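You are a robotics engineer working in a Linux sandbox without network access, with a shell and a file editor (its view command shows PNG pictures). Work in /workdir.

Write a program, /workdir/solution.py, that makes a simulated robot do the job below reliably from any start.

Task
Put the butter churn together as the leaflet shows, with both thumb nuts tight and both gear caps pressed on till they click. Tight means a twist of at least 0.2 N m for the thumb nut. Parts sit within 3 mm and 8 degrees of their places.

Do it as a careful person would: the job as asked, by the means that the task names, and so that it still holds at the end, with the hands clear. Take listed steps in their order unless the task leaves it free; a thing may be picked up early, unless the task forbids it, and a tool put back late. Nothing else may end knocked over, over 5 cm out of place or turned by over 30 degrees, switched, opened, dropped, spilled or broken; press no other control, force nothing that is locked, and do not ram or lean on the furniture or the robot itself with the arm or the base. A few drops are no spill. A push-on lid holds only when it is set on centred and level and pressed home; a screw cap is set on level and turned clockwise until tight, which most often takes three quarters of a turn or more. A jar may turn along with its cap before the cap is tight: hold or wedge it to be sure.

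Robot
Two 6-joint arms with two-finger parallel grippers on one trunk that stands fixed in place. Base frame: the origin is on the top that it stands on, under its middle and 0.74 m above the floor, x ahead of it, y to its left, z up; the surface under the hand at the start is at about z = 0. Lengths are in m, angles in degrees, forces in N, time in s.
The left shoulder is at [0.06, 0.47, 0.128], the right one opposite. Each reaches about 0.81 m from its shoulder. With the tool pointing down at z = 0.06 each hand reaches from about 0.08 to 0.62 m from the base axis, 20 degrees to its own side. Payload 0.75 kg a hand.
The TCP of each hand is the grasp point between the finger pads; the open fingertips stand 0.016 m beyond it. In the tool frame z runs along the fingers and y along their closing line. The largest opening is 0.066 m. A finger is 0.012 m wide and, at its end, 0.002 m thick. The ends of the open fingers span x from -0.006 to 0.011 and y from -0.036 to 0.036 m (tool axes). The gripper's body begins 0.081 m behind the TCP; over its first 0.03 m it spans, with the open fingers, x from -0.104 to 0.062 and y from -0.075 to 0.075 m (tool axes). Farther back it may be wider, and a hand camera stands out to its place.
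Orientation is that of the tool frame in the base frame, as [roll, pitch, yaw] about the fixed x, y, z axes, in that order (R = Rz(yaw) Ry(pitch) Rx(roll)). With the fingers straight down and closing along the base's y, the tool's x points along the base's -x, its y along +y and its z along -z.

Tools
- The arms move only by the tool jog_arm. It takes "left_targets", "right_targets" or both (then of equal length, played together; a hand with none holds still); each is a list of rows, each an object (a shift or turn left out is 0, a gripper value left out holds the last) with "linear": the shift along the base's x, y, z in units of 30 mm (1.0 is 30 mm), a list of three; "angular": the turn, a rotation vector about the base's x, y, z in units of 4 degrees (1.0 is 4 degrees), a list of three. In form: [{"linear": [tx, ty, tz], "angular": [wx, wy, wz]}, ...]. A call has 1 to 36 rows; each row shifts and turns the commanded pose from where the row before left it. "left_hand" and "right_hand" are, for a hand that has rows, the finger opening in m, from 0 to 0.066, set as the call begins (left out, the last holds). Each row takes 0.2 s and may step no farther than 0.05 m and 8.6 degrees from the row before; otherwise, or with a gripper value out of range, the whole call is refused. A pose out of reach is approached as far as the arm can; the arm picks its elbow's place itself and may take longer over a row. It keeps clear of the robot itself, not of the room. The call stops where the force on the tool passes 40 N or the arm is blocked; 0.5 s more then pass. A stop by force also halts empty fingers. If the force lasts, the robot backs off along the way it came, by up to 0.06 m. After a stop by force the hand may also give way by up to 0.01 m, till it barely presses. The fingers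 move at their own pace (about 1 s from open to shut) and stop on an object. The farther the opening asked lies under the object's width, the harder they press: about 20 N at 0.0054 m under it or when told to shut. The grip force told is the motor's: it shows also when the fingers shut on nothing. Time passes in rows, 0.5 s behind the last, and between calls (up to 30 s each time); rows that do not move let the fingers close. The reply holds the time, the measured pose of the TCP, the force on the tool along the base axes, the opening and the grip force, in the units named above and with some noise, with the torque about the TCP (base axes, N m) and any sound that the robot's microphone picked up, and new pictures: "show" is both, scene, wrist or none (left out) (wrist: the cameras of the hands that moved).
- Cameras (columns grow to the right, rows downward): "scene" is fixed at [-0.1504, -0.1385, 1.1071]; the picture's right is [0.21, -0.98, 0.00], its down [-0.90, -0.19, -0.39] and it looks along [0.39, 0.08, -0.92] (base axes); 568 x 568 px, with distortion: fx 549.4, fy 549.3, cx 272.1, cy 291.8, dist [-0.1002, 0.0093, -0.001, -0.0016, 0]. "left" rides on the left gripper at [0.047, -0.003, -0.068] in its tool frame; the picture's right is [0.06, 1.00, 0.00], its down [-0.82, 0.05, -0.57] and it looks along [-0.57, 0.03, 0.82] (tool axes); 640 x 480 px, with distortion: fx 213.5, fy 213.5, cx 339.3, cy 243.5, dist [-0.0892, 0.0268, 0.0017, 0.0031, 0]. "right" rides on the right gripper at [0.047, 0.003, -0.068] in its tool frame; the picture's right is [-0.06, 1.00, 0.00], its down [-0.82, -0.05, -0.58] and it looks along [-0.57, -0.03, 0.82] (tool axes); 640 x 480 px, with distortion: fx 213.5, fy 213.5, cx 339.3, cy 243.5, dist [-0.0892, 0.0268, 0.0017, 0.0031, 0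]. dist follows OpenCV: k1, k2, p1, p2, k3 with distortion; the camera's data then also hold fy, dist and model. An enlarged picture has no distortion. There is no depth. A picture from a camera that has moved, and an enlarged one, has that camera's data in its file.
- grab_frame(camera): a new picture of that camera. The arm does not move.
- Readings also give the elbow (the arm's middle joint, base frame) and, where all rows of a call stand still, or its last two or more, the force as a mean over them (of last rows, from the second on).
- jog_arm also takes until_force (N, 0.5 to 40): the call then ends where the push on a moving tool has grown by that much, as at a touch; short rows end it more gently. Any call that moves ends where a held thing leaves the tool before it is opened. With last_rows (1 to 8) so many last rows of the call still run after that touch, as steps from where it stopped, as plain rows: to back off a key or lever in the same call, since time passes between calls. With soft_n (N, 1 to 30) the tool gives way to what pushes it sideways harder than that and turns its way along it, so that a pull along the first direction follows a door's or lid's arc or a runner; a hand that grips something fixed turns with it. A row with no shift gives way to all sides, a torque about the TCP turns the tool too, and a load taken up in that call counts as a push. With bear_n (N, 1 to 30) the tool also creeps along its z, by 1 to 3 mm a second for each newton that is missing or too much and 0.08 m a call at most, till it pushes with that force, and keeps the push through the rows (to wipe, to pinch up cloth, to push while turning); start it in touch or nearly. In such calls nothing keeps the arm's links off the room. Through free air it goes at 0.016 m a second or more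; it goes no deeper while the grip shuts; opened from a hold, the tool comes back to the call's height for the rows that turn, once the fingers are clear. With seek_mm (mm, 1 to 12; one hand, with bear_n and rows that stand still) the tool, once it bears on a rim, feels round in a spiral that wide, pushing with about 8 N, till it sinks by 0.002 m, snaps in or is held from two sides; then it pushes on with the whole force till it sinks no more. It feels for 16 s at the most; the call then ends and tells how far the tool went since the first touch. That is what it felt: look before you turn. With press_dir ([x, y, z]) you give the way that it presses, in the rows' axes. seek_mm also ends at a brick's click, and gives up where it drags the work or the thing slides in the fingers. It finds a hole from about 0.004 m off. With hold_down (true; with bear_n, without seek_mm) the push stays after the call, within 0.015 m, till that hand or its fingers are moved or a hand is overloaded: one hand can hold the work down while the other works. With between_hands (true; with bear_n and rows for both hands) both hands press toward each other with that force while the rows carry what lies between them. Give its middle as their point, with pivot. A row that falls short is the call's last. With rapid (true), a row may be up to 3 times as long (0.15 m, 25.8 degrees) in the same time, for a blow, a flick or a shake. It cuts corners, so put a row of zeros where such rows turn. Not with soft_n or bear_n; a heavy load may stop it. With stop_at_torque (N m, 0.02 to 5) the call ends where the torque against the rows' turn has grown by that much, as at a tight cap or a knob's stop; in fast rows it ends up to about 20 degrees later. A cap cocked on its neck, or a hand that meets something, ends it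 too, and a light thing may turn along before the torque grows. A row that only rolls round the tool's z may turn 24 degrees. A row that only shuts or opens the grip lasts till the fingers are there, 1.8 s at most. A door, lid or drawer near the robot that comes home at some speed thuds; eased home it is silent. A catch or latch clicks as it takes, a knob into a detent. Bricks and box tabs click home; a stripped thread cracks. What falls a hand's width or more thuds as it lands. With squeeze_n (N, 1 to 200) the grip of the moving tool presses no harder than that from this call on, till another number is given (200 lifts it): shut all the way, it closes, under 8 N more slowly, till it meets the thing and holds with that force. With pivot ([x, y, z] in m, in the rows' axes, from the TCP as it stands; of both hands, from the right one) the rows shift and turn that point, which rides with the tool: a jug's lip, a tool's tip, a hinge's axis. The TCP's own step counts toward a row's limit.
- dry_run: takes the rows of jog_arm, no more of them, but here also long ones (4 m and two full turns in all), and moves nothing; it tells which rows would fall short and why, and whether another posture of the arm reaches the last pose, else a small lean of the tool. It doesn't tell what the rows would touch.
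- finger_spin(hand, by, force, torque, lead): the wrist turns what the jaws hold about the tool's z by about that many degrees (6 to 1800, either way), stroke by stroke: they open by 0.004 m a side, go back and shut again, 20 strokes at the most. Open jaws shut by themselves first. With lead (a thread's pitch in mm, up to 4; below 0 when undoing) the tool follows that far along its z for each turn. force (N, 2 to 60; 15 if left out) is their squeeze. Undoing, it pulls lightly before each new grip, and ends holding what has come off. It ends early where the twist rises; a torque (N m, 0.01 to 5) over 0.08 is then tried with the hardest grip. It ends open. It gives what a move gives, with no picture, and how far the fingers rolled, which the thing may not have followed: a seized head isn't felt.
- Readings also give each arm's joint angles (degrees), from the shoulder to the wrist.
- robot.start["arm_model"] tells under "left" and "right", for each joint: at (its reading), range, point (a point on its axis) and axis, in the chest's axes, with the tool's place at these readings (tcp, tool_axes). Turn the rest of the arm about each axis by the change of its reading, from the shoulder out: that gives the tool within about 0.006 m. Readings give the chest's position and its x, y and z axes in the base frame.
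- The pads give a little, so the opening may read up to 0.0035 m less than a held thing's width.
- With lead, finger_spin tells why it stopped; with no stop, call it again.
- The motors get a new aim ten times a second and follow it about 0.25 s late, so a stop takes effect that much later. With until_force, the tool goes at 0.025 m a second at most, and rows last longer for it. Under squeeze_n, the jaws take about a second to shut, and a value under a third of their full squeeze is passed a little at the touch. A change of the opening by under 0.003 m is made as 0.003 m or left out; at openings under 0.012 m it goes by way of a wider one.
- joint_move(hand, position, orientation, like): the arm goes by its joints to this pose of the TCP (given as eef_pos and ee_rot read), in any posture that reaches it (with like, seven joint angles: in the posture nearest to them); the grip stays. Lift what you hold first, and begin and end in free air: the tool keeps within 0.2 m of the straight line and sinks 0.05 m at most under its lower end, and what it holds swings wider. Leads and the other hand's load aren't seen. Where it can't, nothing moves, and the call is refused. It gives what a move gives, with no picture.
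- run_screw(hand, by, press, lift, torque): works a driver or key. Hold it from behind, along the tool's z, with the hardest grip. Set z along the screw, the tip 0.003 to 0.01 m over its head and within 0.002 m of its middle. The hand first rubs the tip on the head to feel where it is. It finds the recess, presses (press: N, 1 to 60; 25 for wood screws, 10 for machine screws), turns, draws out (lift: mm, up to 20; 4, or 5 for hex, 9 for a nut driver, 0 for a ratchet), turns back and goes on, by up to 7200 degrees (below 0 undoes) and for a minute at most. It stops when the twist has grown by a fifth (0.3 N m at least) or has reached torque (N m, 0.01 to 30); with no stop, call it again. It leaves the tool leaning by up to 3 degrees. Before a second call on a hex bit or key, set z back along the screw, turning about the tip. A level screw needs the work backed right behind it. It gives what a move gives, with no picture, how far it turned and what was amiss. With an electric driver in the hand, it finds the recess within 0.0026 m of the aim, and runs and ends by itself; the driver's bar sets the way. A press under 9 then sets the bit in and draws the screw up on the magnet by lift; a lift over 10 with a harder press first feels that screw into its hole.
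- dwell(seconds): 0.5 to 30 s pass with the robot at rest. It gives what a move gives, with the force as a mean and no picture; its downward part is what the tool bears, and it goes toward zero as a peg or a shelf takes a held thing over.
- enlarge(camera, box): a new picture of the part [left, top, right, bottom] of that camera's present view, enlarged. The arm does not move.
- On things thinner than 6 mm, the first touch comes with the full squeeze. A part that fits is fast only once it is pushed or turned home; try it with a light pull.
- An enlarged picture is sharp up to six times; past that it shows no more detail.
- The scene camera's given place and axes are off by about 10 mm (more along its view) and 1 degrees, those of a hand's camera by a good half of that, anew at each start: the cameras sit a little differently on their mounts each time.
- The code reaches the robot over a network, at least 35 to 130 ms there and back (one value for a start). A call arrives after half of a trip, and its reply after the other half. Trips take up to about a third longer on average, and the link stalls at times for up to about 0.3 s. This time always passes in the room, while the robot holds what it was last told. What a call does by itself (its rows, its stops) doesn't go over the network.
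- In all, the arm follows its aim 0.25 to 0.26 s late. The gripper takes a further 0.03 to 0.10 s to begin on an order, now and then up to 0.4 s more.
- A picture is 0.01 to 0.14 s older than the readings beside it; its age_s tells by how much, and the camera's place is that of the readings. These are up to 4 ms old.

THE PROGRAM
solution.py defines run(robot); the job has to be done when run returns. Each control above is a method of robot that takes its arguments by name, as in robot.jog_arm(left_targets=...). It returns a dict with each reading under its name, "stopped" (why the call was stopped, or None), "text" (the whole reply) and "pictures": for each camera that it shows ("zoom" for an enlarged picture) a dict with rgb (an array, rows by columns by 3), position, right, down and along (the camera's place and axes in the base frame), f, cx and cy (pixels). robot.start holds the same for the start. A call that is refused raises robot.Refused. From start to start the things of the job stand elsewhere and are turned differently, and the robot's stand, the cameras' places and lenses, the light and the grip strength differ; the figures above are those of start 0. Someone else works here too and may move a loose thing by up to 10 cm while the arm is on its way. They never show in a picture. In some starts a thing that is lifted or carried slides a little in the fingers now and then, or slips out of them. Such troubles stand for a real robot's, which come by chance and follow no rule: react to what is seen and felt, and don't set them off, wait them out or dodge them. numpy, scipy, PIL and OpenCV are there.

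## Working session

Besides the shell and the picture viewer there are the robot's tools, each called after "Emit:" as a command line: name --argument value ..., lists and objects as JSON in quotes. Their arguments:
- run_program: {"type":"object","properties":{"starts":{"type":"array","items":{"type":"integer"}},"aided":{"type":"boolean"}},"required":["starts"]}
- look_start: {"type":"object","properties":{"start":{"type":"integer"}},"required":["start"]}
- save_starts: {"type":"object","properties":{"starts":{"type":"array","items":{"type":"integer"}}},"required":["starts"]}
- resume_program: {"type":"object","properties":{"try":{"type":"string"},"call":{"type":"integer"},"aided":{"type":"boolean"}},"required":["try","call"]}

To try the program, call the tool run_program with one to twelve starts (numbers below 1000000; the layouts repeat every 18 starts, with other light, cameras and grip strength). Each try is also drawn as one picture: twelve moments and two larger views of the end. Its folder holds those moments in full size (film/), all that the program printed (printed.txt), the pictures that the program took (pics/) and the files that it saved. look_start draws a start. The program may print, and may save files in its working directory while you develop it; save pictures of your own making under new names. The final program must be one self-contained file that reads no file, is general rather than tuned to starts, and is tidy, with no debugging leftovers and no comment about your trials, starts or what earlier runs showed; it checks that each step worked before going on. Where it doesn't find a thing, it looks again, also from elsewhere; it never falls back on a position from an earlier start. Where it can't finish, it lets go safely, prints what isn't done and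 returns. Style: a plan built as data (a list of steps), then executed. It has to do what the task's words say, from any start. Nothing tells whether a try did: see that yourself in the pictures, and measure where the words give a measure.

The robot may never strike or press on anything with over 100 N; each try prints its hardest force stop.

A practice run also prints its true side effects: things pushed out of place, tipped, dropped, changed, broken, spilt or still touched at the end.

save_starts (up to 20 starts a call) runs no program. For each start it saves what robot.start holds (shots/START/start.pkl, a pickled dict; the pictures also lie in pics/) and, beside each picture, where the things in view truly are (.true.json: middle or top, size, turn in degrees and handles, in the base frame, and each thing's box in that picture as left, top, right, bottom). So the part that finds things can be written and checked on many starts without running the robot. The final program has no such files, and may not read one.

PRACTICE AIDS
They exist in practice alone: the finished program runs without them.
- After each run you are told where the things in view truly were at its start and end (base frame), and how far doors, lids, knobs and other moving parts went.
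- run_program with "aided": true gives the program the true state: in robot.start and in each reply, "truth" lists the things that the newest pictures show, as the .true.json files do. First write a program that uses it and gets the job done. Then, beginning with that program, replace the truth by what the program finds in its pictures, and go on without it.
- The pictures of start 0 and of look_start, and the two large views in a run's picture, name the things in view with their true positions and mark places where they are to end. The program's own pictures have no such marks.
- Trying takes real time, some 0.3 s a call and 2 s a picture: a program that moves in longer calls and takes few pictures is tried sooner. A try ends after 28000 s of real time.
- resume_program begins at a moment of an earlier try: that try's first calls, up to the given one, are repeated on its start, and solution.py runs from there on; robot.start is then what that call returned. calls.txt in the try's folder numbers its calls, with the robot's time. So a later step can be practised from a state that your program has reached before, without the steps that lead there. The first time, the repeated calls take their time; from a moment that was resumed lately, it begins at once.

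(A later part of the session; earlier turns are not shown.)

```bash
cd /workdir && cat src/72_search.py src/75_ways.py
```

```text
# ---------------------------------------------------------------- searching the table

LOOKOUTS = ((280, 620, 15), (300, 470, 0), (190, 310, 0), (330, 290, 45), (350, 100, -10), (200, 90, -50), (250, 260, -80))
LEFT_LIMIT = 535
HUES = {"red": (1.09, 0.05, 0.3), "green": (-0.85, -0.43, 0.3), "blue": (-0.46, 0.75, 0.25),
        "brass": (0.02, -0.5, 0.18), "white": (-0.14, 0.28, 0.1), "table": (0.03, 0.02, 0.13), "drab": (0.03, 0.02, 0.35)}


def look_around(scene):
    """A round of pictures from both hands; each round is taken from somewhat other places."""
    dx, dy = polar(25 * (scene.surveys > 0), 137.5 * scene.surveys)
    swivel = 15 * ((scene.surveys + 1) % 3 - 1)
    scene.surveys += 1
    views = []
    for arm in scene.arms:
        scene.park(arm)
    for arm, side in zip(scene.arms, (1, -1)):
        for x, y, azimuth in LOOKOUTS:
            if arm.mount_score < 0.8:
                locate_camera(arm)
            scene.travel(arm, upright((x + dx, min(side * y + dy, LEFT_LIMIT), 255), side * azimuth + swivel), 66)
            views.append(arm.survey_picture())
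    return views


def tones(scene, views):
    """For each view an image of redness, blueness and brightness, as compared with the table's."""
    sides = [place[1, 3] for place in scene.boards.values()]
    table = Map((100, min(sides) - 150), (460, max(sides) + 150), 8)
    bare = scene.ground(np.dstack([table.points, table.points[..., :1]])) == 0
    mixer = np.float32([[1, 0, 1 / 3], [-1, -1, 1 / 3], [0, 1, 1 / 3]])
    images = [np.log(view.image.blurred(0.6) + 8) @ mixer for view in views]
    samples = {arm: [] for arm in scene.arms}
    for view, image in zip(views, images):
        flat, seen = table.sample(view, image, 0)
        samples[view.arm].append(flat[seen & bare])
    medians = {arm: np.median(np.vstack(found), 0) for arm, found in samples.items()}
    return [image - medians[view.arm] for view, image in zip(views, images)]


def on_feet(scene, points, margin):
    feet = [(arm.linkage.shoulder, 100) for arm in scene.arms] + [(0 * Z, 60)]
    return np.any([np.linalg.norm(points[..., :2] - foot[:2], axis=-1) < radius + margin for foot, radius in feet], 0)


class Chart(Map):
    """What a round of pictures shows at one height, seen from above: how much each spot has each
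    hue and, as "wood", how much it stands out from its ground."""

    def __init__(self, scene, views, images, low, high, height):
        super().__init__(low, high, 2)
        self.height = height
        self.ground = scene.ground(np.dstack([self.points, self.points[..., :1]])).astype(np.float32)
        plain = cv2.morphologyEx(self.ground, cv2.MORPH_GRADIENT, np.ones((9, 9))) == 0
        self.cues, total = dict.fromkeys([*HUES, "wood"], 0), 0.02
        for view, image in zip(views, images):
            flat, seen = self.sample(view, image, height)
            redness, blueness, light = np.moveaxis(flat, 2, 0)
            weight = seen / (1 + np.sum((self.points - view.eye[:2]) ** 2, 2, dtype=np.float32) / (view.eye[2] - height) ** 2) ** 3
            total += weight
            for hue, (red, blue, spread) in HUES.items():
                self.cues[hue] += weight * np.exp(-((redness - red) ** 2 + (blueness - blue) ** 2) / (2 * spread ** 2))
            board = self.ground == BOARD_HEIGHT
            for region in (seen & board, seen & ~board):
                light = light - region * (np.median(light[region]) if region.any() else 0)
            level = cv2.medianBlur(np.clip(128 + 100 * light * seen, 0, 255).astype(np.uint8), 35) / 100 - 1.28
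            self.cues["wood"] += weight * np.where(plain, np.clip(np.abs(light - level) / 0.22 - 0.25, 0, 1), 0.15)
        self.cues = {name: np.float32(cue / total) for name, cue in self.cues.items()}
        self.cues["foreign"], dyed = (np.float32(1 - 0.02 / total - self.cues[hue]) for hue in ("table", "drab"))
        self.cues["brass"] += 0.4 * self.cues["white"]
        busy = ((dyed > 0.5) | (self.cues["wood"] > 0.5) & (self.ground == 0)) & ~on_feet(scene, self.points, 15)
        self.cloth = np.uint8(busy)
        for operation, size in ((cv2.MORPH_CLOSE, 13), (cv2.MORPH_OPEN, 21)):
            self.cloth = cv2.morphologyEx(self.cloth, operation, cv2.getStructuringElement(cv2.MORPH_ELLIPSE, (size, size)))

    def match(self, cue, shape, reach):
        """How much more of the cue lies where the shape is 1 than where it is -1, for each spot."""
        stencil = self.stencil(shape, reach)
        stencil = np.where(stencil > 0, 1 / np.sum(stencil > 0), stencil / np.sum(stencil < 0))
        return cv2.filter2D(self.cues[cue], -1, stencil, borderType=cv2.BORDER_CONSTANT)

    def hints(self, kind):
        """Score, middle and turn of the spots that look like a part of that kind."""
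        turns = {PADDLE: spins(kind), SHAFT: [turn(Z, spin) @ turn(Y, 90) for spin in range(0, 180, 9)]}.get(kind, [np.eye(4)])

        def outline(axes):
            def shape(points):
                local = apply(inverse(axes), np.c_[points.reshape(-1, 2), np.full(points[..., 0].size, -100)]) + kind.middle
                inside = kind.shape.hides(local, 1e6 * axes[2, :3]).reshape(points.shape[:2])
                away = cv2.distanceTransform(np.uint8(~inside), cv2.DIST_L2, 3) * self.pitch
                return inside - 1.0 * ((away > 5) & (away < 16))
            return shape

        scores = np.array([self.match(kind.hue, outline(axes), int(kind.size) + 16) for axes in turns])
        best = scores.max(0)
        cells = np.argwhere((best == cv2.dilate(best, np.ones((13, 13)))) & (best > 0.1))
        heights = self.ground + (5 if kind is SHAFT else kind.height / 2) if self.height < 20 else 0 * best + self.height
        return [(best[i, j], np.r_[self.points[i, j], heights[i, j]], turns[scores[:, i, j].argmax()]) for i, j in cells]


def nearest_views(views, point, count=3):
    seeing = [view for view in views if view.shows(np.array([point]))[0]] or views
    return sorted(seeing, key=lambda view: np.linalg.norm(view.eye - point))[:count]


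def find_stand(scene, views):
    """The stand is looked for where it was or, at first, between the boards."""
    if scene.fitted():
        guesses = [scene.fitted(STAND)[0].place @ turn(Z, spin) for spin in range(-30, 31, 6)]
    else:
        middle = np.mean([place[:3, 3] for place in scene.boards.values()], 0)
        guesses = [pose(middle) @ turn(Z, spin) for spin in range(-132, -45, 6)]
        scene.things.insert(0, Thing(STAND, guesses[0], fitted=True))
    near, shape, starts = nearest_views(views, guesses[0][:3, 3], 6), churn_shape(scene), []
    for view in near:
        slid = sorted((hit for guess in guesses for hit in slide(view, shape, guess, 130)), key=lambda hit: -hit[0])
        starts += [shift(*view.on_level(view.project(apply(place, 20 * Z)), 20)[:2]) @ pose(axes=place) for _, place in slid[:3]]
    found = best_fit(near[:5], shape, starts + [guesses[len(guesses) // 2]], firmness(15, 1, 0.1, 5), 0, reaches=(10, 6, 4, 3, 2))
    if found.score < 0.25:
        raise Lost("the stand is not to be seen")
    move_churn(scene, found.place)


def find_leaflet(chart):
    """The place of the middle of the leaflet's foot."""
    def foot(spin):
        def shape(points):
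            ahead, aside = np.moveaxis(points @ turn(Z, spin)[:2, :2], -1, 0)
            behind, within = (ahead > 4) & (ahead < 40), np.abs(aside) < 205
            return (behind & within) - 1.0 * (within & (ahead < -4) & (ahead > -40) | behind & (np.abs(np.abs(aside) - 270) < 50))
        return shape

    turns = range(-15, 16, 3)
    scores = np.array([chart.match("foreign", foot(spin), 330) for spin in turns]) * (chart.points[..., 0] > 400)
    spin, *cell = np.unravel_index(scores.argmax(), scores.shape)
    return shift(*chart.points[tuple(cell)] - [4, 0]) @ turn(Z, turns[spin])


def out_of_bounds(scene, leaflet, points):
    """Which points lie on the robot's feet or behind the leaflet's foot."""
    ahead, aside, _ = apply(inverse(leaflet), points).T
    return (ahead > 0) & (np.abs(aside) < 260) | on_feet(scene, points, 5)


def find_clutter(scene, chart, leaflet):
    """Balls for the leaflet and for other large things that have no part in the job."""
    heights = np.minimum(3 * chart.pitch * cv2.distanceTransform(chart.cloth, cv2.DIST_L2, 3), 55)[::5, ::5]
    points = np.dstack([chart.points[::5, ::5], heights - 5])[heights > 0]
    keep = ~out_of_bounds(scene, leaflet, points)
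    for thing in scene.things:
        keep &= np.linalg.norm((points - thing.middle)[:, :2], axis=1) > thing.kind.size + 25
    return np.vstack([placed(leaflet, LEAFLET_BALLS), np.c_[points[keep], np.full(keep.sum(), 5)]])


def find_parts(scene, views, charts, leaflet, wanted):
    """Puts a thing into the scene for each of the kinds, at its likeliest spot."""
    stand = scene.fitted(STAND)[0]
    cloth = cv2.blur(np.float32(charts[0].cloth), (35, 35))

    def credit(kind, score, middle):
        taken = [other for other in scene.things if (kind.hue in (other.kind.hue, "wood") or {kind, other.kind} <= {*LOOKALIKES, WHEEL})
                 and np.linalg.norm(other.middle - middle) < (8 if other.fitted and middle[2] > 20 else other.kind.radius + 8)]
        bearing = kind is BUSHING and middle[2] < 110 and np.linalg.norm((middle - stand.middle)[:2]) < 62
        if taken or bearing or out_of_bounds(scene, leaflet, middle):
            return 0
        cell = tuple(np.clip((middle[:2] - charts[0].low) / charts[0].pitch, 0, np.array(cloth.shape) - 1).astype(int))
        amid_cloth = cloth[cell] ** 2 * (kind not in (LID, WHEEL) and middle[2] < 25)
        return score * 0.3 ** (scene.letdowns(kind, middle) + 3 * amid_cloth + (middle[2] > 25) / 3)

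    def sightings(kind):
        hints = [hint for chart in (charts if kind.hue != "wood" else charts[:1]) for hint in chart.hints(kind)]
        if kind is SHAFT:
            hints.append((1, apply(scene.boards["dasher board"], (*HOLDER, HOLDER_FLOOR)) + kind.middle, np.eye(4)))
        rated = sorted(((credit(kind, *hint[:2]), *hint[1:]) for hint in hints), key=lambda hint: -hint[0])
        for rating, middle, axes in [hint for hint in rated[:7] if hint[0] > 0.05 * rated[0][0]]:
            turns = [axes, axes @ turn(Y, 180)] if axes[2, 2] < 0.5 else [axes] if kind is PADDLE else spins(kind)
            guesses = [pose(middle) @ axes @ pose(-kind.middle) for axes in turns]
            found = best_fit(nearest_views(views, middle), kind.shape, guesses, firmness(5, 3, 3, 6), 8, reaches=FAR)
            yield np.log(found.score * rating + 1e-6), Thing(kind, found.place)

    def worth(choice):
        things = [thing for _, thing in choice if thing]
        clashes = sum(np.linalg.norm(a.middle - b.middle) < a.kind.radius + 4 for a, b in combinations(things, 2))
        return sum(value for value, _ in choice) - 100 * clashes

    for group in ((LID,), (WHEEL,), (CAP,), (SPACER,), LOOKALIKES, (SHAFT,), (PADDLE,)):
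        seen = {kind: [*sightings(kind), (-20, None)] for kind in group if kind in wanted}
        choice = max(product(*(seen[kind] for kind in wanted if kind in group)), key=worth)
        scene.things += [thing for _, thing in choice if thing]


def study(scene, views, wanted):
    find_stand(scene, views)
    scene.things = [thing for thing in scene.things if thing.fitted or thing in scene.seated.values()]
    images = tones(scene, views)
    middle = scene.fitted(STAND)[0].middle[:2]
    charts = [Chart(scene, views, images, (10, -830), (640, 830), 15)]
    if scene.surveys > 1:
        charts += [Chart(scene, views, images, middle - 130, middle + 130, height) for height in (32, 60, 85, 110, 135, 155)]
    leaflet = find_leaflet(charts[0])
    find_parts(scene, views, charts, leaflet, wanted)
    scene.clutter = find_clutter(scene, charts[0], leaflet)
    return charts, leaflet


def survey(scene, wanted):
    """Looks over the whole table for the boards, the stand, the leaflet and the wanted kinds of parts."""
    views = look_around(scene)
    boards, score = calibrate(scene.arms, views)
    if score < 0.3:
        raise Lost("the boards are not to be seen")
    scene.boards = boards
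    study(scene, views, wanted)


# ---------------------------------------------------------------- choosing arm and grip

LEANS = (0, 10, -10, 20, -20, 30, -30, 40, -40, 50, -50, 60, -60, 75, -75, 90, -90, 110, -110, 135, -135)
STEEPEST = 56


@dataclass
class Way:
    """How a part is to be carried: `grip` is its pose in the tool frame, `end` where it is let go.
    That is its seat if the way is `direct`, or else a spot where it can be taken anew."""

    cost: float = np.inf
    arm: Arm = None
    grip: np.ndarray = None
    jaws: float = 0.0
    end: np.ndarray = None
    direct: bool = False


def slant(tool):
    return angle_between(tool[:3, 2], -Z)


def laid(kind, spot, axes):
    """The part with those axes, resting on that spot."""
    x, y, _ = apply(axes, kind.middle)
    return pose(spot) @ shift(-x, -y, -apply(axes, kind.hull.corners)[:, 2].min()) @ axes


class Planner:
    """Weighs the ways to take a part and to put it somewhere."""

    def __init__(self, scene, thing):
        self.scene, self.thing, self.kind = scene, thing, thing.kind
        self.obstacles = scene.obstacles(thing)
        self.known = {}

    def strain(self, arm, tool, rise, jaws):
        """What it costs to come down to that pose from `rise` mm above: little where the arm is far
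        from its limits and from all obstacles."""
        key = (arm.name, rise, jaws, *np.round(tool[:3] * [20, 20, 20, 1]).ravel())
            tools = tool, shift(z=rise) @ tool
            slack = min(map(arm.slack, tools))
            body = min(self.scene.body_room(arm, end, self.obstacles) for end in tools) if slack > 2 else 0
            tips = self.scene.room(fingers(round(jaws)), tool, self.obstacles) if body > 3 else -np.inf
            self.known[key] = np.inf if tips < -1.5 else (
                25 / (slack - 1.5) + 30 / (body - 2) + 3 / max(tips, 0.8) + 10 * max(0.8 - tips, 0)
                + np.abs(arm.angles(tool)[[3, 5]]) @ [1 / 60, 1 / 120] + (slant(tool) / 20) ** 2)

    def best_pose(self, tools, rise, jaws):
        """The arm that gets to one of those poses most easily, and that pose."""
        options = [(self.strain(arm, tool, rise, jaws) + gap(arm.tool, tool) / 150, arm, tool)
                   for arm, tool in product(self.scene.arms, tools)]
        for cost, arm, tool in sorted(options, key=lambda option: option[0])[:20]:
            if cost < np.inf and arm.reaches(tool):
                return arm, tool
        raise Setback(f"no hand gets to the {self.kind.name}")

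    def best_end(self, arm, grip, ends):
        """The cheapest of the ends, which come as cost, place and height of the approach."""
        back = inverse(grip)
        return min(((cost + self.strain(arm, end @ back, rise, self.kind.width + 8), end) for cost, end, rise in ends
                    if slant(end @ back) < STEEPEST or self.kind is SHAFT), key=lambda pair: pair[0], default=(np.inf, None))

    def holds(self, start):
        """The tool poses that pinch the part in that place, each with a cost for how it leans against
        the part's axis. The fingertips are kept off the ground, and off what a tilted part leans on."""
        kind = self.kind
        tips = np.vstack(finger_points(FINGER_EDGE[1:4], kind.width))
        dodges = (0, 0), (3, 0), (-2, 0), (0, 2.5), (3, 2.5)
        for lean, azimuth, (along, up) in product(LEANS, kind.azimuths, dodges[:None if start is self.thing.place and self.thing.tilt > 8 else 1]):
            point = kind.grip + (along + 3 * np.sin(np.radians(abs(lean))) * (abs(lean) < 60)) * Z
            point[2] = point[2] if abs(lean) <= 90 else kind.height - point[2]
            tool = start @ upright(point, azimuth, lean) @ pose(-PAD)
            if slant(tool) < STEEPEST and (abs(lean) > 45 or not along and not up):
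                corners = apply(tool, tips)
                lift = max(up, 1.2 - np.min(corners[:, 2] - self.scene.ground(corners)))
                if lift < apply(start, point)[2] - corners[:, 2].min() - 2.3:
                    yield min(abs(lean) / 20, 3) ** 2 + 2 * (lean < 0) + abs(along) / 2 + up, shift(z=lift) @ tool

    def best_way(self, start, ends_for, limit=np.inf):
        """The cheapest way from that place to one of the ends that a grip allows."""
        scene, kind, best = self.scene, self.kind, Way(limit)
        own = placed(start, kind.balls)
        for (cost, tool), arm in product(sorted(self.holds(start), key=lambda hold: hold[0] + (slant(hold[1]) / 20) ** 2), scene.arms):
            if start is self.thing.place:
                cost += 2 * (self.thing.seen_by not in (arm, None)) + scene.doubt(kind, arm, tool)
            if cost + (slant(tool) / 20) ** 2 + 3 > best.cost:
                continue
            strain, jaws = min((self.strain(arm, tool, 40, kind.width + play) + 30 / play, kind.width + play) for play in (16, 9))
            if cost + strain + 2 < best.cost and all(scene.room(fingers(round(jaws)), shift(z=up) @ tool, own) > 0.8 for up in (0, 6, 14)):
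                grip = inverse(tool) @ start
                last, end = self.best_end(arm, grip, ends_for(grip))
                if cost + strain + last < best.cost and all(map(arm.reaches, (tool, shift(z=40) @ tool, end @ inverse(grip)))):
                    best = Way(cost + strain + last, arm, grip, jaws, end)
        return best

    def spots(self, seat):
        """Bare places on the table or a board, those best for a change of grip first."""
        scene, radius = self.scene, max(self.kind.radius, self.kind.height / 2)
        sides = [place[1, 3] for place in scene.boards.values()]
        points = Map((120, min(sides) - 60), (420, max(sides) + 60), 15).points.reshape(-1, 2)
        points = np.c_[points, scene.ground(np.c_[points, 0 * points[:, 0]])]
        tall = np.clip(self.obstacles[:, 2] - 30, 0, 100) * 0.4
        free = np.array([np.min(np.linalg.norm(self.obstacles[:, :2] - p[:2], axis=1) - self.obstacles[:, 3] - tall) for p in points])

        def effort(*places):
            return np.min([np.max(np.broadcast_arrays(*(np.linalg.norm((p - arm.linkage.shoulder)[..., :2], axis=-1) + extra
                                                        for p, extra in places), 520), 0) for arm in scene.arms], 0)

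        rating = (effort((self.thing.middle, 0), (points, 0)) + 2 * effort((points, 0), (seat[:3, 3], 30))
                  - np.minimum(free - radius, 45) + 0.05 * np.linalg.norm(points - self.thing.middle, axis=1))
        rating[(free < radius + 14) | (points[:, 2] > BOARD_HEIGHT)] = np.inf
        while np.isfinite(rating.min()):
            spot = points[rating.argmin()]
            rating[np.linalg.norm(points - spot, axis=1) < 40] = np.inf
            yield spot

    def rests(self, spot, seat):
        """How the part may wait on that spot, the best way first: turned as on its seat, or lying
        with its top toward the nearer shoulder, from where a hand can stand it up."""
        standing, lying = turn(Z, heading(seat)), swing(Z, self.scene.homeward(spot))
        return [lying] if self.kind is SHAFT else [standing] + [lying] * int(self.thing.tilt > 35)

    def ends_on(self, spot, rest, grip):
        """Ways to set the part down so that it comes to that rest; it may be tipped a little as it
        is let go, and turned otherwise."""
        closing, lying = inverse(grip)[:3, 1], rest[2, 2] < 0.5
        tips = (0, 14, -14) if lying and self.kind is not SHAFT else (0, 14, -14, 28, -28)
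        for angle, tip in product((90, -90) if lying else (0,), tips):
            if slant(turn(closing, angle + tip) @ inverse(grip)) < STEEPEST:
                for spin in range(0, 360, 15):
                    settled = turn(Z, spin) @ turn(closing, angle)
                    askew = twist(settled, rest) if self.kind.period == 360 else angle_between(settled[:3, 2], rest[:3, 2])
                    if askew < 40 or self.kind is SHAFT or not lying:
                        yield (tip / 10) ** 2 + (askew / 30) ** 2, laid(self.kind, spot, settled @ turn(closing, tip)), 30

    def ends_anyhow(self, spot, seat, grip):
        """Ways to be rid of the part on that spot: at a rest if the grip allows it, or else as it hangs."""
        for rest in self.rests(spot, seat):
            yield from self.ends_on(spot, rest, grip)
        for azimuth in range(0, 360, 30):
            yield 40, laid(self.kind, spot, pose(axes=upright(spot, azimuth) @ grip)), 30

    def plan(self, seat):
        """The best way to the seat, or to a rest from which the remainder is easier."""
        start, place = self.thing.place, seat.place(self.scene)
        best = self.best_way(start, lambda grip: seat.ends(place))
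        best.direct, total = True, best.cost
        for spot in islice(self.spots(place), 4 * (best.cost > 18)):
            ends_for, remainder = lambda grip: seat.ends(place), 0
            for rest in self.rests(spot, place):
                onward = self.best_way(laid(self.kind, spot, rest), ends_for, total - remainder - 13)
                if not onward.arm:
                    break
                ends_for, remainder = partial(self.ends_on, spot, rest), remainder + onward.cost + 8
                first = self.best_way(start, ends_for, total - remainder)
                if first.arm:
                    best, total = first, first.cost + remainder
        return best
```

Emit:
run_program --starts '[0,5,6,8,9,10,11,12,13,17]' --aided true

```text
start 0: the program ran to its end; ended at 1540 s after 1262 calls; force stops 0; side effects: none; picture: runs/029_start0/film.png
truly, at the start (base frame, m): churn stand middle [0.27, 0.002, 0.072], turned -81.0 degrees; dasher shaft middle [0.363, 0.37, 0.081], turned -90.0 degrees; churn paddle middle [0.228, 0.348, 0.023], turned -90.0 degrees; churn paddle middle [0.243, 0.194, 0.023], turned -140.0 degrees; paddle spacer middle [0.148, 0.175, 0.007], turned 23.0 degrees; churn lid middle [0.373, -0.265, 0.031], turned -90.0 degrees; shaft bushing middle [0.149, 0.253, 0.008], turned -172.0 degrees; small gear middle [0.287, -0.478, 0.006], turned -156.0 degrees; crank wheel middle [0.126, -0.208, 0.029], turned 130.0 degrees; gear cap middle [0.405, 0.142, 0.007], turned -63.0 degrees; thumb nut middle [0.107, -0.344, 0.007], turned 23.0 degrees; gear cap middle [0.395, 0.432, 0.007], turned 152.0 degrees; thumb nut middle [0.232, -0.181, 0.019], turned -153.0 degrees; dasher board middle [0.288,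 0.285, 0.018], turned -90.0 degrees; churn leaflet middle [0.558, 0.012, 0.133], turned -90.0 degrees; lid board middle [0.308, -0.265, 0.006], turned -90.0 degrees
truly, at the end (base frame, m): churn stand middle [0.261, 0.002, 0.072], turned -87.0 degrees; dasher shaft middle [0.261, 0.002, 0.091], turned -177.0 degrees; churn paddle middle [0.261, 0.002, 0.097], turned 3.0 degrees; churn paddle middle [0.262, 0.002, 0.061], turned -177.0 degrees; paddle spacer middle [0.261, 0.002, 0.079], turned -34.0 degrees; churn lid middle [0.262, 0.001, 0.137], turned -87.0 degrees; shaft bushing middle [0.261, 0.002, 0.126], turned -27.0 degrees; small gear middle [0.261, 0.002, 0.14], turned 1.0 degrees; crank wheel middle [0.317, 0.004, 0.158], turned -88.0 degrees; gear cap middle [0.261, 0.002, 0.155], turned -76.0 degrees; thumb nut middle [0.265, -0.076, 0.133], turned -108.0 degrees; gear cap middle [0.317, 0.004, 0.155], turned 2.0 degrees; thumb nut middle [0.258, 0.08, 0.133], turned -81.0 degrees; blue t-shirt middle [0.288, -0.616, 0.028], its own corners (two of the hem, then the upper outer ends) [[0.225, -0.598, 0.002], [0.254, -0.685, 0.002], [0.284, -0.712, 0.001], [0.244, -0.534, 0.001]], the middle of its top edge [0.388, -0.637, 0.002], 20% lying open; napkin middle [0.333, 0.66, 0.022], its own corners [[0.331, 0.554, 0.001], [0.273, 0.622, 0.001], [0.399, 0.739, 0.001], [0.357, 0.665, 0.043]], 23% lying open; sachet middle [0.088, -0.62, 0.011], turned -90.0 degrees
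end 1540.0 s 1262 calls

start 5: the program ran to its end; ended at 1571 s after 1296 calls; force stops 0; side effects: none; picture: runs/029_start5/film.png
truly, at the start (base frame, m): churn stand middle [0.295, 0.0, 0.072], turned -90.0 degrees; dasher shaft middle [0.354, 0.361, 0.081], turned -84.0 degrees; churn paddle middle [0.222, 0.325, 0.023], turned -84.0 degrees; churn paddle middle [0.212, 0.164, 0.023], turned 0.0 degrees; paddle spacer middle [0.117, 0.277, 0.007], turned 102.0 degrees; churn lid middle [0.355, -0.331, 0.031], turned -88.0 degrees; shaft bushing middle [0.309, 0.224, 0.02], turned -160.0 degrees; small gear middle [0.25, -0.439, 0.006], turned -168.0 degrees; crank wheel middle [0.198, -0.168, 0.035], turned -15.0 degrees; gear cap middle [0.369, 0.28, 0.019], turned 20.0 degrees; thumb nut middle [0.127, -0.348, 0.007], turned 164.0 degrees; gear cap middle [0.399, 0.057, 0.007], turned -44.0 degrees; thumb nut middle [0.21, -0.273, 0.019], turned -103.0 degrees; dasher board middle [0.288, 0.269, 0.018], turned -84.0 degrees; churn leaflet middle [0.572, 0.016, 0.133], turned -88.0 degrees; lid board middle [0.308, -0.265, 0.006], turned -90.0 degrees
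truly, at the end (base frame, m): churn stand middle [0.295, -0.002, 0.072], turned -92.0 degrees; churn paddle middle [0.294, -0.002, 0.061], turned 88.0 degrees; churn lid middle [0.295, -0.003, 0.137], turned -92.0 degrees; shaft bushing middle [0.294, -0.002, 0.126], turned -152.0 degrees; small gear middle [0.295, -0.002, 0.14], turned -94.0 degrees; crank wheel middle [0.35, -0.005, 0.158], turned -92.0 degrees; gear cap middle [0.35, -0.005, 0.155], turned -60.0 degrees; thumb nut middle [0.292, -0.08, 0.133], turned -18.0 degrees; gear cap middle [0.295, -0.002, 0.155], turned 11.0 degrees; thumb nut middle [0.298, 0.076, 0.133], turned 117.0 degrees; blue t-shirt middle [0.288, -0.616, 0.028], its own corners (two of the hem, then the upper outer ends) [[0.225, -0.598, 0.002], [0.254, -0.685, 0.002], [0.284, -0.712, 0.001], [0.244, -0.534, 0.001]], the middle of its top edge [0.388, -0.637, 0.002], 20% lying open; sachet middle [0.088, -0.62, 0.011], turned -90.0 degrees; dasher board middle [0.287, 0.269, 0.018], turned -84.0 degrees; lid board middle [0.308, -0.266, 0.006], turned -90.0 degrees
1118s setback (set the crank wheel onto the lid's axle): a part slipped out of the right hand
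1403s setback (set the other gear cap onto the axle): the gear cap is not where it was seen
end 1570.5 s 1296 calls

start 6: the program ran to its end; ended at 1821 s after 1401 calls; force stops 0; side effects: none; picture: runs/029_start6/film.png
truly, at the start (base frame, m): churn stand middle [0.324, -0.006, 0.072], turned -94.0 degrees; dasher shaft middle [0.413, 0.37, 0.081], turned -90.0 degrees; churn paddle middle [0.278, 0.348, 0.023], turned -90.0 degrees; churn paddle middle [0.301, 0.188, 0.023], turned -140.0 degrees; paddle spacer middle [0.212, 0.076, 0.007], turned 109.0 degrees; churn lid middle [0.397, -0.27, 0.031], turned -92.0 degrees; shaft bushing middle [0.181, 0.255, 0.008], turned -138.0 degrees; small gear middle [0.298, -0.322, 0.018], turned -97.0 degrees; crank wheel middle [0.218, -0.203, 0.035], turned 121.0 degrees; gear cap middle [0.353, 0.437, 0.007], turned 58.0 degrees; thumb nut middle [0.195, -0.296, 0.019], turned -3.0 degrees; gear cap middle [0.484, 0.331, 0.007], turned -81.0 degrees; thumb nut middle [0.345, -0.443, 0.007], turned -79.0 degrees; dasher board middle [0.338, 0.285, 0.018], turned -90.0 degrees; lid board middle [0.333, -0.268, 0.006], turned -92.0 degrees; churn leaflet middle [0.597, 0.002, 0.133], turned -90.0 degrees
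truly, at the end (base frame, m): churn stand middle [0.313, -0.009, 0.072], turned -97.0 degrees; dasher shaft middle [0.313, -0.009, 0.091], turned -100.0 degrees; churn paddle middle [0.313, -0.009, 0.097], turned -103.0 degrees; churn paddle middle [0.313, -0.009, 0.061], turned 170.0 degrees; churn lid middle [0.313, -0.01, 0.137], turned -97.0 degrees; shaft bushing middle [0.313, -0.009, 0.126], turned -107.0 degrees; small gear middle [0.313, -0.009, 0.14], turned -94.0 degrees; crank wheel middle [0.368, -0.017, 0.158], turned -98.0 degrees; gear cap middle [0.368, -0.016, 0.155], turned 38.0 degrees; thumb nut middle [0.322, 0.068, 0.133], turned -141.0 degrees; gear cap middle [0.313, -0.009, 0.155], turned -136.0 degrees; thumb nut middle [0.304, -0.086, 0.133], turned 83.0 degrees; blue t-shirt middle [0.338, -0.616, 0.028], its own corners (two of the hem, then the upper outer ends) [[0.275, -0.598, 0.002], [0.304, -0.685, 0.002], [0.334, -0.712, 0.001], [0.294, -0.534, 0.001]], the middle of its top edge [0.438, -0.637, 0.002], 20% lying open; sachet middle [0.138, -0.62, 0.011], turned -90.0 degrees; napkin middle [0.383, 0.66, 0.022], its own corners [[0.382, 0.554, 0.001], [0.323, 0.622, 0.001], [0.45, 0.739, 0.001], [0.407, 0.665, 0.043]], 23% lying open; dasher board middle [0.337, 0.285, 0.018], turned -90.0 degrees
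105s setback (stand the shaft in the jar's bearing): a part slipped out of the left hand
374s setback (slide the spacer onto the shaft): a part slipped out of the left hand
662s setback (set the lid onto the posts): the lid is not on its seat
1031s setback (set the other thumb nut onto the right post): a part slipped out of the right hand
end 1821.4 s 1401 calls

start 8: the program ran to its end; ended at 1539 s after 1231 calls; force stops 0; side effects: none; picture: runs/029_start8/film.png
truly, at the start (base frame, m): churn stand middle [0.318, -0.04, 0.072], turned -90.0 degrees; dasher shaft middle [0.399, 0.33, 0.081], turned -92.0 degrees; churn paddle middle [0.263, 0.314, 0.023], turned -92.0 degrees; churn paddle middle [0.258, 0.188, 0.023], turned -92.0 degrees; paddle spacer middle [0.205, 0.07, 0.007], turned 173.0 degrees; churn lid middle [0.445, -0.346, 0.031], turned 178.0 degrees; shaft bushing middle [0.185, 0.18, 0.008], turned 7.0 degrees; small gear middle [0.085, -0.289, 0.006], turned -67.0 degrees; crank wheel middle [0.193, -0.22, 0.031], turned 154.0 degrees; gear cap middle [0.451, 0.192, 0.007], turned 149.0 degrees; thumb nut middle [0.363, -0.167, 0.007], turned 97.0 degrees; gear cap middle [0.419, 0.04, 0.007], turned 156.0 degrees; thumb nut middle [0.18, -0.118, 0.007], turned -13.0 degrees; dasher board middle [0.32, 0.248, 0.018], turned -92.0 degrees; churn leaflet middle [0.608, -0.011, 0.133], turned -91.0 degrees; lid board middle [0.358, -0.315, 0.006], turned -90.0 degrees
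truly, at the end (base frame, m): churn stand middle [0.322, -0.041, 0.072], turned -93.0 degrees; dasher shaft middle [0.322, -0.042, 0.091], turned 175.0 degrees; churn paddle middle [0.322, -0.042, 0.097], turned -100.0 degrees; churn paddle middle [0.322, -0.042, 0.061], turned -94.0 degrees; paddle spacer middle [0.321, -0.042, 0.079], turned -177.0 degrees; churn lid middle [0.322, -0.042, 0.137], turned -93.0 degrees; shaft bushing middle [0.322, -0.042, 0.126], turned -68.0 degrees; small gear middle [0.322, -0.042, 0.14], turned -7.0 degrees; crank wheel middle [0.377, -0.046, 0.158], turned -93.0 degrees; gear cap middle [0.377, -0.045, 0.155], turned 84.0 degrees; thumb nut middle [0.326, 0.036, 0.133], turned 57.0 degrees; gear cap middle [0.322, -0.042, 0.155], turned -166.0 degrees; thumb nut middle [0.317, -0.119, 0.133], turned 175.0 degrees; blue t-shirt middle [0.338, -0.666, 0.028], its own corners (two of the hem, then the upper outer ends) [[0.275, -0.648, 0.002], [0.304, -0.735, 0.002], [0.334, -0.762, 0.001], [0.294, -0.584, 0.001]], the middle of its top edge [0.438, -0.687, 0.002], 20% lying open; sachet middle [0.138, -0.67, 0.011], turned -90.0 degrees; napkin middle [0.383, 0.61, 0.022], its own corners [[0.381, 0.504, 0.001], [0.323, 0.572, 0.001], [0.449, 0.689, 0.001], [0.407, 0.615, 0.043]], 23% lying open
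end 1538.9 s 1231 calls

start 9: the program ran to its end; ended at 1781 s after 1381 calls; force stops 0; side effects: none; picture: runs/029_start9/film.png
truly, at the start (base frame, m): churn stand middle [0.318, -0.04, 0.072], turned -90.0 degrees; dasher shaft middle [0.413, 0.32, 0.081], turned -90.0 degrees; churn paddle middle [0.278, 0.298, 0.023], turned -90.0 degrees; churn paddle middle [0.291, 0.147, 0.023], turned -95.0 degrees; paddle spacer middle [0.203, 0.1, 0.007], turned 159.0 degrees; churn lid middle [0.424, -0.293, 0.031], turned -86.0 degrees; shaft bushing middle [0.37, 0.274, 0.02], turned -142.0 degrees; small gear middle [0.297, -0.192, 0.018], turned -108.0 degrees; crank wheel middle [0.153, -0.307, 0.023], turned 50.0 degrees; gear cap middle [0.474, 0.252, 0.007], turned -101.0 degrees; thumb nut middle [0.224, -0.497, 0.007], turned 25.0 degrees; gear cap middle [0.471, 0.311, 0.007], turned -147.0 degrees; thumb nut middle [0.309, -0.29, 0.019], turned 95.0 degrees; dasher board middle [0.338, 0.235, 0.018], turned -90.0 degrees; churn leaflet middle [0.621, -0.022, 0.133], turned -87.0 degrees; lid board middle [0.358, -0.315, 0.006], turned -90.0 degrees
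truly, at the end (base frame, m): churn stand middle [0.324, -0.03, 0.072], turned -94.0 degrees; churn paddle middle [0.324, -0.03, 0.097], turned -93.0 degrees; churn paddle middle [0.324, -0.03, 0.061], turned -3.0 degrees; paddle spacer middle [0.324, -0.03, 0.079], turned 150.0 degrees; churn lid middle [0.325, -0.03, 0.137], turned -94.0 degrees; shaft bushing middle [0.324, -0.031, 0.126], turned -121.0 degrees; small gear middle [0.324, -0.03, 0.14], turned -92.0 degrees; crank wheel middle [0.38, -0.034, 0.158], turned -94.0 degrees; gear cap middle [0.324, -0.03, 0.155], turned 167.0 degrees; thumb nut middle [0.319, -0.108, 0.133], turned 90.0 degrees; gear cap middle [0.38, -0.034, 0.155], turned -54.0 degrees; thumb nut middle [0.329, 0.048, 0.133], turned 178.0 degrees; blue t-shirt middle [0.338, -0.666, 0.028], its own corners (two of the hem, then the upper outer ends) [[0.275, -0.648, 0.002], [0.304, -0.735, 0.002], [0.334, -0.762, 0.001], [0.294, -0.584, 0.001]], the middle of its top edge [0.438, -0.687, 0.002], 20% lying open; napkin middle [0.383, 0.61, 0.022], its own corners [[0.382, 0.504, 0.001], [0.323, 0.572, 0.001], [0.45, 0.689, 0.001], [0.407, 0.615, 0.043]], 23% lying open; sachet middle [0.138, -0.67, 0.011], turned -90.0 degrees; lid board middle [0.358, -0.315, 0.006], turned -90.0 degrees
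168s setback (slide a paddle onto the shaft): a part slipped out of the left hand
245s setback (slide a paddle onto the shaft): the paddle is not where it was seen
1586s setback (set the other gear cap onto the axle): a part slipped out of the left hand
end 1781.4 s 1381 calls

start 10: the program ran to its end; ended at 1697 s after 1327 calls; force stops 0; side effects: none; picture: runs/029_start10/film.png
truly, at the start (base frame, m): churn stand middle [0.313, -0.045, 0.072], turned -92.0 degrees; dasher shaft middle [0.413, 0.319, 0.081], turned -91.0 degrees; churn paddle middle [0.278, 0.299, 0.023], turned -91.0 degrees; churn paddle middle [0.231, 0.168, 0.023], turned 49.0 degrees; paddle spacer middle [0.349, 0.164, 0.019], turned 140.0 degrees; churn lid middle [0.453, -0.377, 0.031], turned -169.0 degrees; shaft bushing middle [0.204, 0.057, 0.008], turned -7.0 degrees; small gear middle [0.092, -0.224, 0.006], turned -77.0 degrees; crank wheel middle [0.284, -0.423, 0.035], turned 172.0 degrees; gear cap middle [0.473, -0.002, 0.007], turned -66.0 degrees; thumb nut middle [0.439, -0.226, 0.019], turned 158.0 degrees; gear cap middle [0.205, 0.365, 0.007], turned -159.0 degrees; thumb nut middle [0.164, -0.259, 0.007], turned -17.0 degrees; dasher board middle [0.337, 0.235, 0.018], turned -91.0 degrees; lid board middle [0.358, -0.315, 0.006], turned -90.0 degrees; churn leaflet middle [0.632, -0.035, 0.133], turned -89.0 degrees
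truly, at the end (base frame, m): churn stand middle [0.328, -0.042, 0.072], turned -94.0 degrees; dasher shaft middle [0.328, -0.043, 0.091], turned -98.0 degrees; churn paddle middle [0.328, -0.043, 0.097], turned -96.0 degrees; churn paddle middle [0.328, -0.042, 0.061], turned 82.0 degrees; paddle spacer middle [0.329, -0.042, 0.079], turned 112.0 degrees; churn lid middle [0.329, -0.044, 0.137], turned -94.0 degrees; shaft bushing middle [0.328, -0.043, 0.126], turned -37.0 degrees; small gear middle [0.328, -0.043, 0.14], turned -95.0 degrees; crank wheel middle [0.384, -0.048, 0.158], turned -93.0 degrees; gear cap middle [0.328, -0.043, 0.155], turned -56.0 degrees; thumb nut middle [0.333, 0.035, 0.133], turned 123.0 degrees; gear cap middle [0.384, -0.048, 0.155], turned -16.0 degrees; thumb nut middle [0.322, -0.12, 0.133], turned -157.0 degrees; blue t-shirt middle [0.338, -0.666, 0.028], its own corners (two of the hem, then the upper outer ends) [[0.275, -0.648, 0.002], [0.304, -0.735, 0.002], [0.334, -0.762, 0.001], [0.294, -0.584, 0.001]], the middle of its top edge [0.438, -0.687, 0.002], 20% lying open; napkin middle [0.383, 0.61, 0.022], its own corners [[0.382, 0.504, 0.001], [0.323, 0.572, 0.001], [0.45, 0.689, 0.001], [0.407, 0.615, 0.043]], 23% lying open; sachet middle [0.138, -0.67, 0.011], turned -90.0 degrees
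748s setback (tighten the left thumb nut): the thumb nut is not to be seen between the fingers
761s setback (tighten the left thumb nut): the stand is not where it was
end 1696.8 s 1327 calls

start 11: the program ran to its end; ended at 1507 s after 1221 calls; force stops 0; side effects: none; picture: runs/029_start11/film.png
truly, at the start (base frame, m): churn stand middle [0.315, -0.04, 0.072], turned -92.0 degrees; dasher shaft middle [0.413, 0.32, 0.081], turned -90.0 degrees; churn paddle middle [0.278, 0.298, 0.023], turned -90.0 degrees; churn paddle middle [0.278, 0.172, 0.023], turned -90.0 degrees; paddle spacer middle [0.192, 0.259, 0.007], turned 115.0 degrees; churn lid middle [0.425, -0.371, 0.031], turned -180.0 degrees; shaft bushing middle [0.202, 0.006, 0.008], turned 112.0 degrees; small gear middle [0.254, -0.241, 0.018], turned -132.0 degrees; crank wheel middle [0.158, -0.288, 0.023], turned -23.0 degrees; gear cap middle [0.392, 0.396, 0.007], turned -71.0 degrees; thumb nut middle [0.264, -0.477, 0.007], turned -109.0 degrees; gear cap middle [0.264, 0.396, 0.007], turned 104.0 degrees; thumb nut middle [0.316, -0.191, 0.019], turned 176.0 degrees; dasher board middle [0.338, 0.235, 0.018], turned -90.0 degrees; churn leaflet middle [0.627, -0.062, 0.133], turned -90.0 degrees; lid board middle [0.358, -0.315, 0.006], turned -90.0 degrees
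truly, at the end (base frame, m): churn stand middle [0.314, -0.032, 0.072], turned -91.0 degrees; dasher shaft middle [0.314, -0.032, 0.091], turned -91.0 degrees; churn paddle middle [0.314, -0.032, 0.097], turned -91.0 degrees; churn paddle middle [0.314, -0.032, 0.061], turned -1.0 degrees; paddle spacer middle [0.313, -0.032, 0.079], turned 10.0 degrees; churn lid middle [0.315, -0.033, 0.137], turned -91.0 degrees; shaft bushing middle [0.314, -0.032, 0.126], turned 144.0 degrees; small gear middle [0.314, -0.032, 0.14], turned -90.0 degrees; crank wheel middle [0.37, -0.034, 0.158], turned -92.0 degrees; gear cap middle [0.37, -0.034, 0.155], turned -176.0 degrees; thumb nut middle [0.312, -0.11, 0.133], turned 164.0 degrees; gear cap middle [0.314, -0.032, 0.155], turned 118.0 degrees; thumb nut middle [0.315, 0.046, 0.133], turned -177.0 degrees; blue t-shirt middle [0.338, -0.666, 0.028], its own corners (two of the hem, then the upper outer ends) [[0.275, -0.648, 0.002], [0.304, -0.735, 0.002], [0.334, -0.762, 0.001], [0.294, -0.584, 0.001]], the middle of its top edge [0.438, -0.687, 0.002], 20% lying open; napkin middle [0.383, 0.61, 0.022], its own corners [[0.382, 0.504, 0.001], [0.323, 0.572, 0.001], [0.45, 0.689, 0.001], [0.407, 0.615, 0.043]], 23% lying open; sachet middle [0.138, -0.67, 0.011], turned -90.0 degrees
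end 1507.0 s 1221 calls

start 12: the program ran to its end; ended at 1693 s after 1335 calls; force stops 0; side effects: none; picture: runs/029_start12/film.png
truly, at the start (base frame, m): churn stand middle [0.268, 0.01, 0.072], turned -90.0 degrees; dasher shaft middle [0.347, 0.372, 0.081], turned -84.0 degrees; churn paddle middle [0.215, 0.338, 0.023], turned -84.0 degrees; churn paddle middle [0.308, 0.204, 0.023], turned -148.0 degrees; paddle spacer middle [0.113, 0.211, 0.007], turned -170.0 degrees; churn lid middle [0.354, -0.211, 0.031], turned 92.0 degrees; shaft bushing middle [0.16, 0.095, 0.008], turned -112.0 degrees; small gear middle [0.327, -0.472, 0.006], turned 38.0 degrees; crank wheel middle [0.11, -0.162, 0.023], turned 125.0 degrees; gear cap middle [0.378, 0.303, 0.019], turned 143.0 degrees; thumb nut middle [0.228, -0.384, 0.019], turned 91.0 degrees; gear cap middle [0.376, 0.055, 0.007], turned -112.0 degrees; thumb nut middle [0.255, -0.315, 0.019], turned 108.0 degrees; dasher board middle [0.281, 0.281, 0.018], turned -84.0 degrees; lid board middle [0.298, -0.256, 0.006], turned -87.0 degrees; churn leaflet middle [0.568, 0.002, 0.133], turned -91.0 degrees
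truly, at the end (base frame, m): churn stand middle [0.263, 0.014, 0.072], turned -98.0 degrees; dasher shaft middle [0.264, 0.014, 0.091], turned -99.0 degrees; churn paddle middle [0.263, 0.014, 0.061], turned 171.0 degrees; churn lid middle [0.264, 0.013, 0.137], turned -98.0 degrees; shaft bushing middle [0.264, 0.013, 0.126], turned -63.0 degrees; small gear middle [0.264, 0.014, 0.14], turned 82.0 degrees; crank wheel middle [0.318, 0.005, 0.158], turned -99.0 degrees; gear cap middle [0.318, 0.005, 0.155], turned 112.0 degrees; thumb nut middle [0.253, -0.063, 0.133], turned -136.0 degrees; gear cap middle [0.264, 0.014, 0.155], turned -46.0 degrees; thumb nut middle [0.274, 0.091, 0.133], turned 114.0 degrees; blue t-shirt middle [0.288, -0.616, 0.028], its own corners (two of the hem, then the upper outer ends) [[0.225, -0.598, 0.002], [0.254, -0.685, 0.002], [0.284, -0.712, 0.001], [0.244, -0.534, 0.001]], the middle of its top edge [0.388, -0.637, 0.002], 20% lying open; napkin middle [0.333, 0.66, 0.022], its own corners [[0.332, 0.554, 0.001], [0.273, 0.622, 0.001], [0.4, 0.739, 0.001], [0.357, 0.665, 0.043]], 23% lying open; sachet middle [0.088, -0.62, 0.011], turned -90.0 degrees; dasher board middle [0.281, 0.281, 0.018], turned -84.0 degrees; lid board middle [0.298, -0.256, 0.006], turned -87.0 degrees
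752s setback (set the other thumb nut onto the right post): a part slipped out of the right hand
1100s setback (tighten the right thumb nut): the stand is not where it was
end 1692.8 s 1335 calls

start 13: the program ran to its end; ended at 1613 s after 1314 calls; force stops 0; side effects: none; picture: runs/029_start13/film.png
truly, at the start (base frame, m): churn stand middle [0.29, 0.003, 0.072], turned -90.0 degrees; dasher shaft middle [0.359, 0.379, 0.081], turned -84.0 degrees; churn paddle middle [0.226, 0.344, 0.023], turned -84.0 degrees; churn paddle middle [0.213, 0.218, 0.023], turned -166.0 degrees; paddle spacer middle [0.119, 0.241, 0.007], turned -20.0 degrees; churn lid middle [0.395, -0.354, 0.031], turned 35.0 degrees; shaft bushing middle [0.328, 0.146, 0.008], turned 20.0 degrees; small gear middle [0.065, -0.192, 0.006], turned -55.0 degrees; crank wheel middle [0.203, -0.267, 0.035], turned 143.0 degrees; gear cap middle [0.416, 0.017, 0.007], turned -35.0 degrees; thumb nut middle [0.13, -0.363, 0.007], turned 57.0 degrees; gear cap middle [0.415, 0.362, 0.007], turned -109.0 degrees; thumb nut middle [0.198, -0.441, 0.007], turned -90.0 degrees; lid board middle [0.308, -0.265, 0.006], turned -90.0 degrees; dasher board middle [0.292, 0.287, 0.018], turned -84.0 degrees; churn leaflet middle [0.584, 0.037, 0.133], turned -90.0 degrees
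truly, at the end (base frame, m): churn stand middle [0.289, 0.005, 0.072], turned -92.0 degrees; churn paddle middle [0.289, 0.005, 0.061], turned 179.0 degrees; churn lid middle [0.289, 0.004, 0.137], turned -92.0 degrees; shaft bushing middle [0.289, 0.005, 0.126], turned 55.0 degrees; small gear middle [0.289, 0.005, 0.14], turned -93.0 degrees; crank wheel middle [0.345, 0.003, 0.158], turned -91.0 degrees; gear cap middle [0.289, 0.005, 0.155], turned 58.0 degrees; thumb nut middle [0.291, 0.083, 0.133], turned -119.0 degrees; gear cap middle [0.344, 0.003, 0.155], turned -170.0 degrees; thumb nut middle [0.286, -0.073, 0.133], turned -40.0 degrees; blue t-shirt middle [0.288, -0.616, 0.028], its own corners (two of the hem, then the upper outer ends) [[0.225, -0.598, 0.002], [0.254, -0.685, 0.002], [0.284, -0.712, 0.001], [0.244, -0.534, 0.001]], the middle of its top edge [0.388, -0.637, 0.002], 20% lying open; napkin middle [0.333, 0.66, 0.022], its own corners [[0.332, 0.554, 0.001], [0.273, 0.622, 0.001], [0.4, 0.739, 0.001], [0.357, 0.665, 0.043]], 23% lying open; sachet middle [0.088, -0.62, 0.011], turned -90.0 degrees; dasher board middle [0.288, 0.29, 0.018], turned -84.0 degrees; lid board middle [0.308, -0.265, 0.006], turned -90.0 degrees
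1242s setback (set the crank wheel onto the lid's axle): the crank wheel is not where it was seen
end 1613.0 s 1314 calls

start 17: the program ran to its end; ended at 1467 s after 1238 calls; force stops 0; side effects: none; picture: runs/029_start17/film.png
truly, at the start (base frame, m): churn stand middle [0.278, 0.0, 0.072], turned -81.0 degrees; dasher shaft middle [0.363, 0.37, 0.081], turned -90.0 degrees; churn paddle middle [0.228, 0.348, 0.023], turned -90.0 degrees; churn paddle middle [0.113, 0.231, 0.011], turned 0.0 degrees; paddle spacer middle [0.258, 0.208, 0.019], turned 125.0 degrees; churn lid middle [0.352, -0.241, 0.031], turned 86.0 degrees; shaft bushing middle [0.322, 0.232, 0.02], turned -157.0 degrees; small gear middle [0.065, -0.307, 0.006], turned -121.0 degrees; crank wheel middle [0.271, -0.457, 0.023], turned -170.0 degrees; gear cap middle [0.432, 0.404, 0.007], turned 153.0 degrees; thumb nut middle [0.213, -0.218, 0.019], turned -4.0 degrees; gear cap middle [0.347, 0.173, 0.019], turned 20.0 degrees; thumb nut middle [0.201, -0.309, 0.019], turned 11.0 degrees; churn leaflet middle [0.562, -0.006, 0.133], turned -90.0 degrees; dasher board middle [0.288, 0.285, 0.018], turned -90.0 degrees; lid board middle [0.308, -0.265, 0.006], turned -90.0 degrees
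truly, at the end (base frame, m): churn stand middle [0.269, 0.007, 0.072], turned -87.0 degrees; dasher shaft middle [0.27, 0.007, 0.091], turned -176.0 degrees; churn paddle middle [0.269, 0.007, 0.097], turned 1.0 degrees; churn paddle middle [0.27, 0.007, 0.061], turned 93.0 degrees; paddle spacer middle [0.27, 0.006, 0.079], turned 116.0 degrees; churn lid middle [0.27, 0.006, 0.137], turned -87.0 degrees; shaft bushing middle [0.269, 0.007, 0.126], turned 167.0 degrees; small gear middle [0.27, 0.007, 0.14], turned 2.0 degrees; crank wheel middle [0.325, 0.009, 0.158], turned -86.0 degrees; gear cap middle [0.325, 0.009, 0.155], turned 99.0 degrees; thumb nut middle [0.265, 0.085, 0.133], turned 86.0 degrees; gear cap middle [0.27, 0.007, 0.155], turned -6.0 degrees; thumb nut middle [0.274, -0.071, 0.133], turned 6.0 degrees; blue t-shirt middle [0.288, -0.616, 0.028], its own corners (two of the hem, then the upper outer ends) [[0.225, -0.598, 0.002], [0.254, -0.685, 0.002], [0.284, -0.712, 0.001], [0.244, -0.534, 0.001]], the middle of its top edge [0.388, -0.637, 0.002], 20% lying open; napkin middle [0.333, 0.66, 0.022], its own corners [[0.332, 0.554, 0.001], [0.273, 0.622, 0.001], [0.4, 0.739, 0.001], [0.357, 0.665, 0.043]], 23% lying open; sachet middle [0.088, -0.62, 0.011], turned -90.0 degrees
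end 1467.0 s 1238 calls
```

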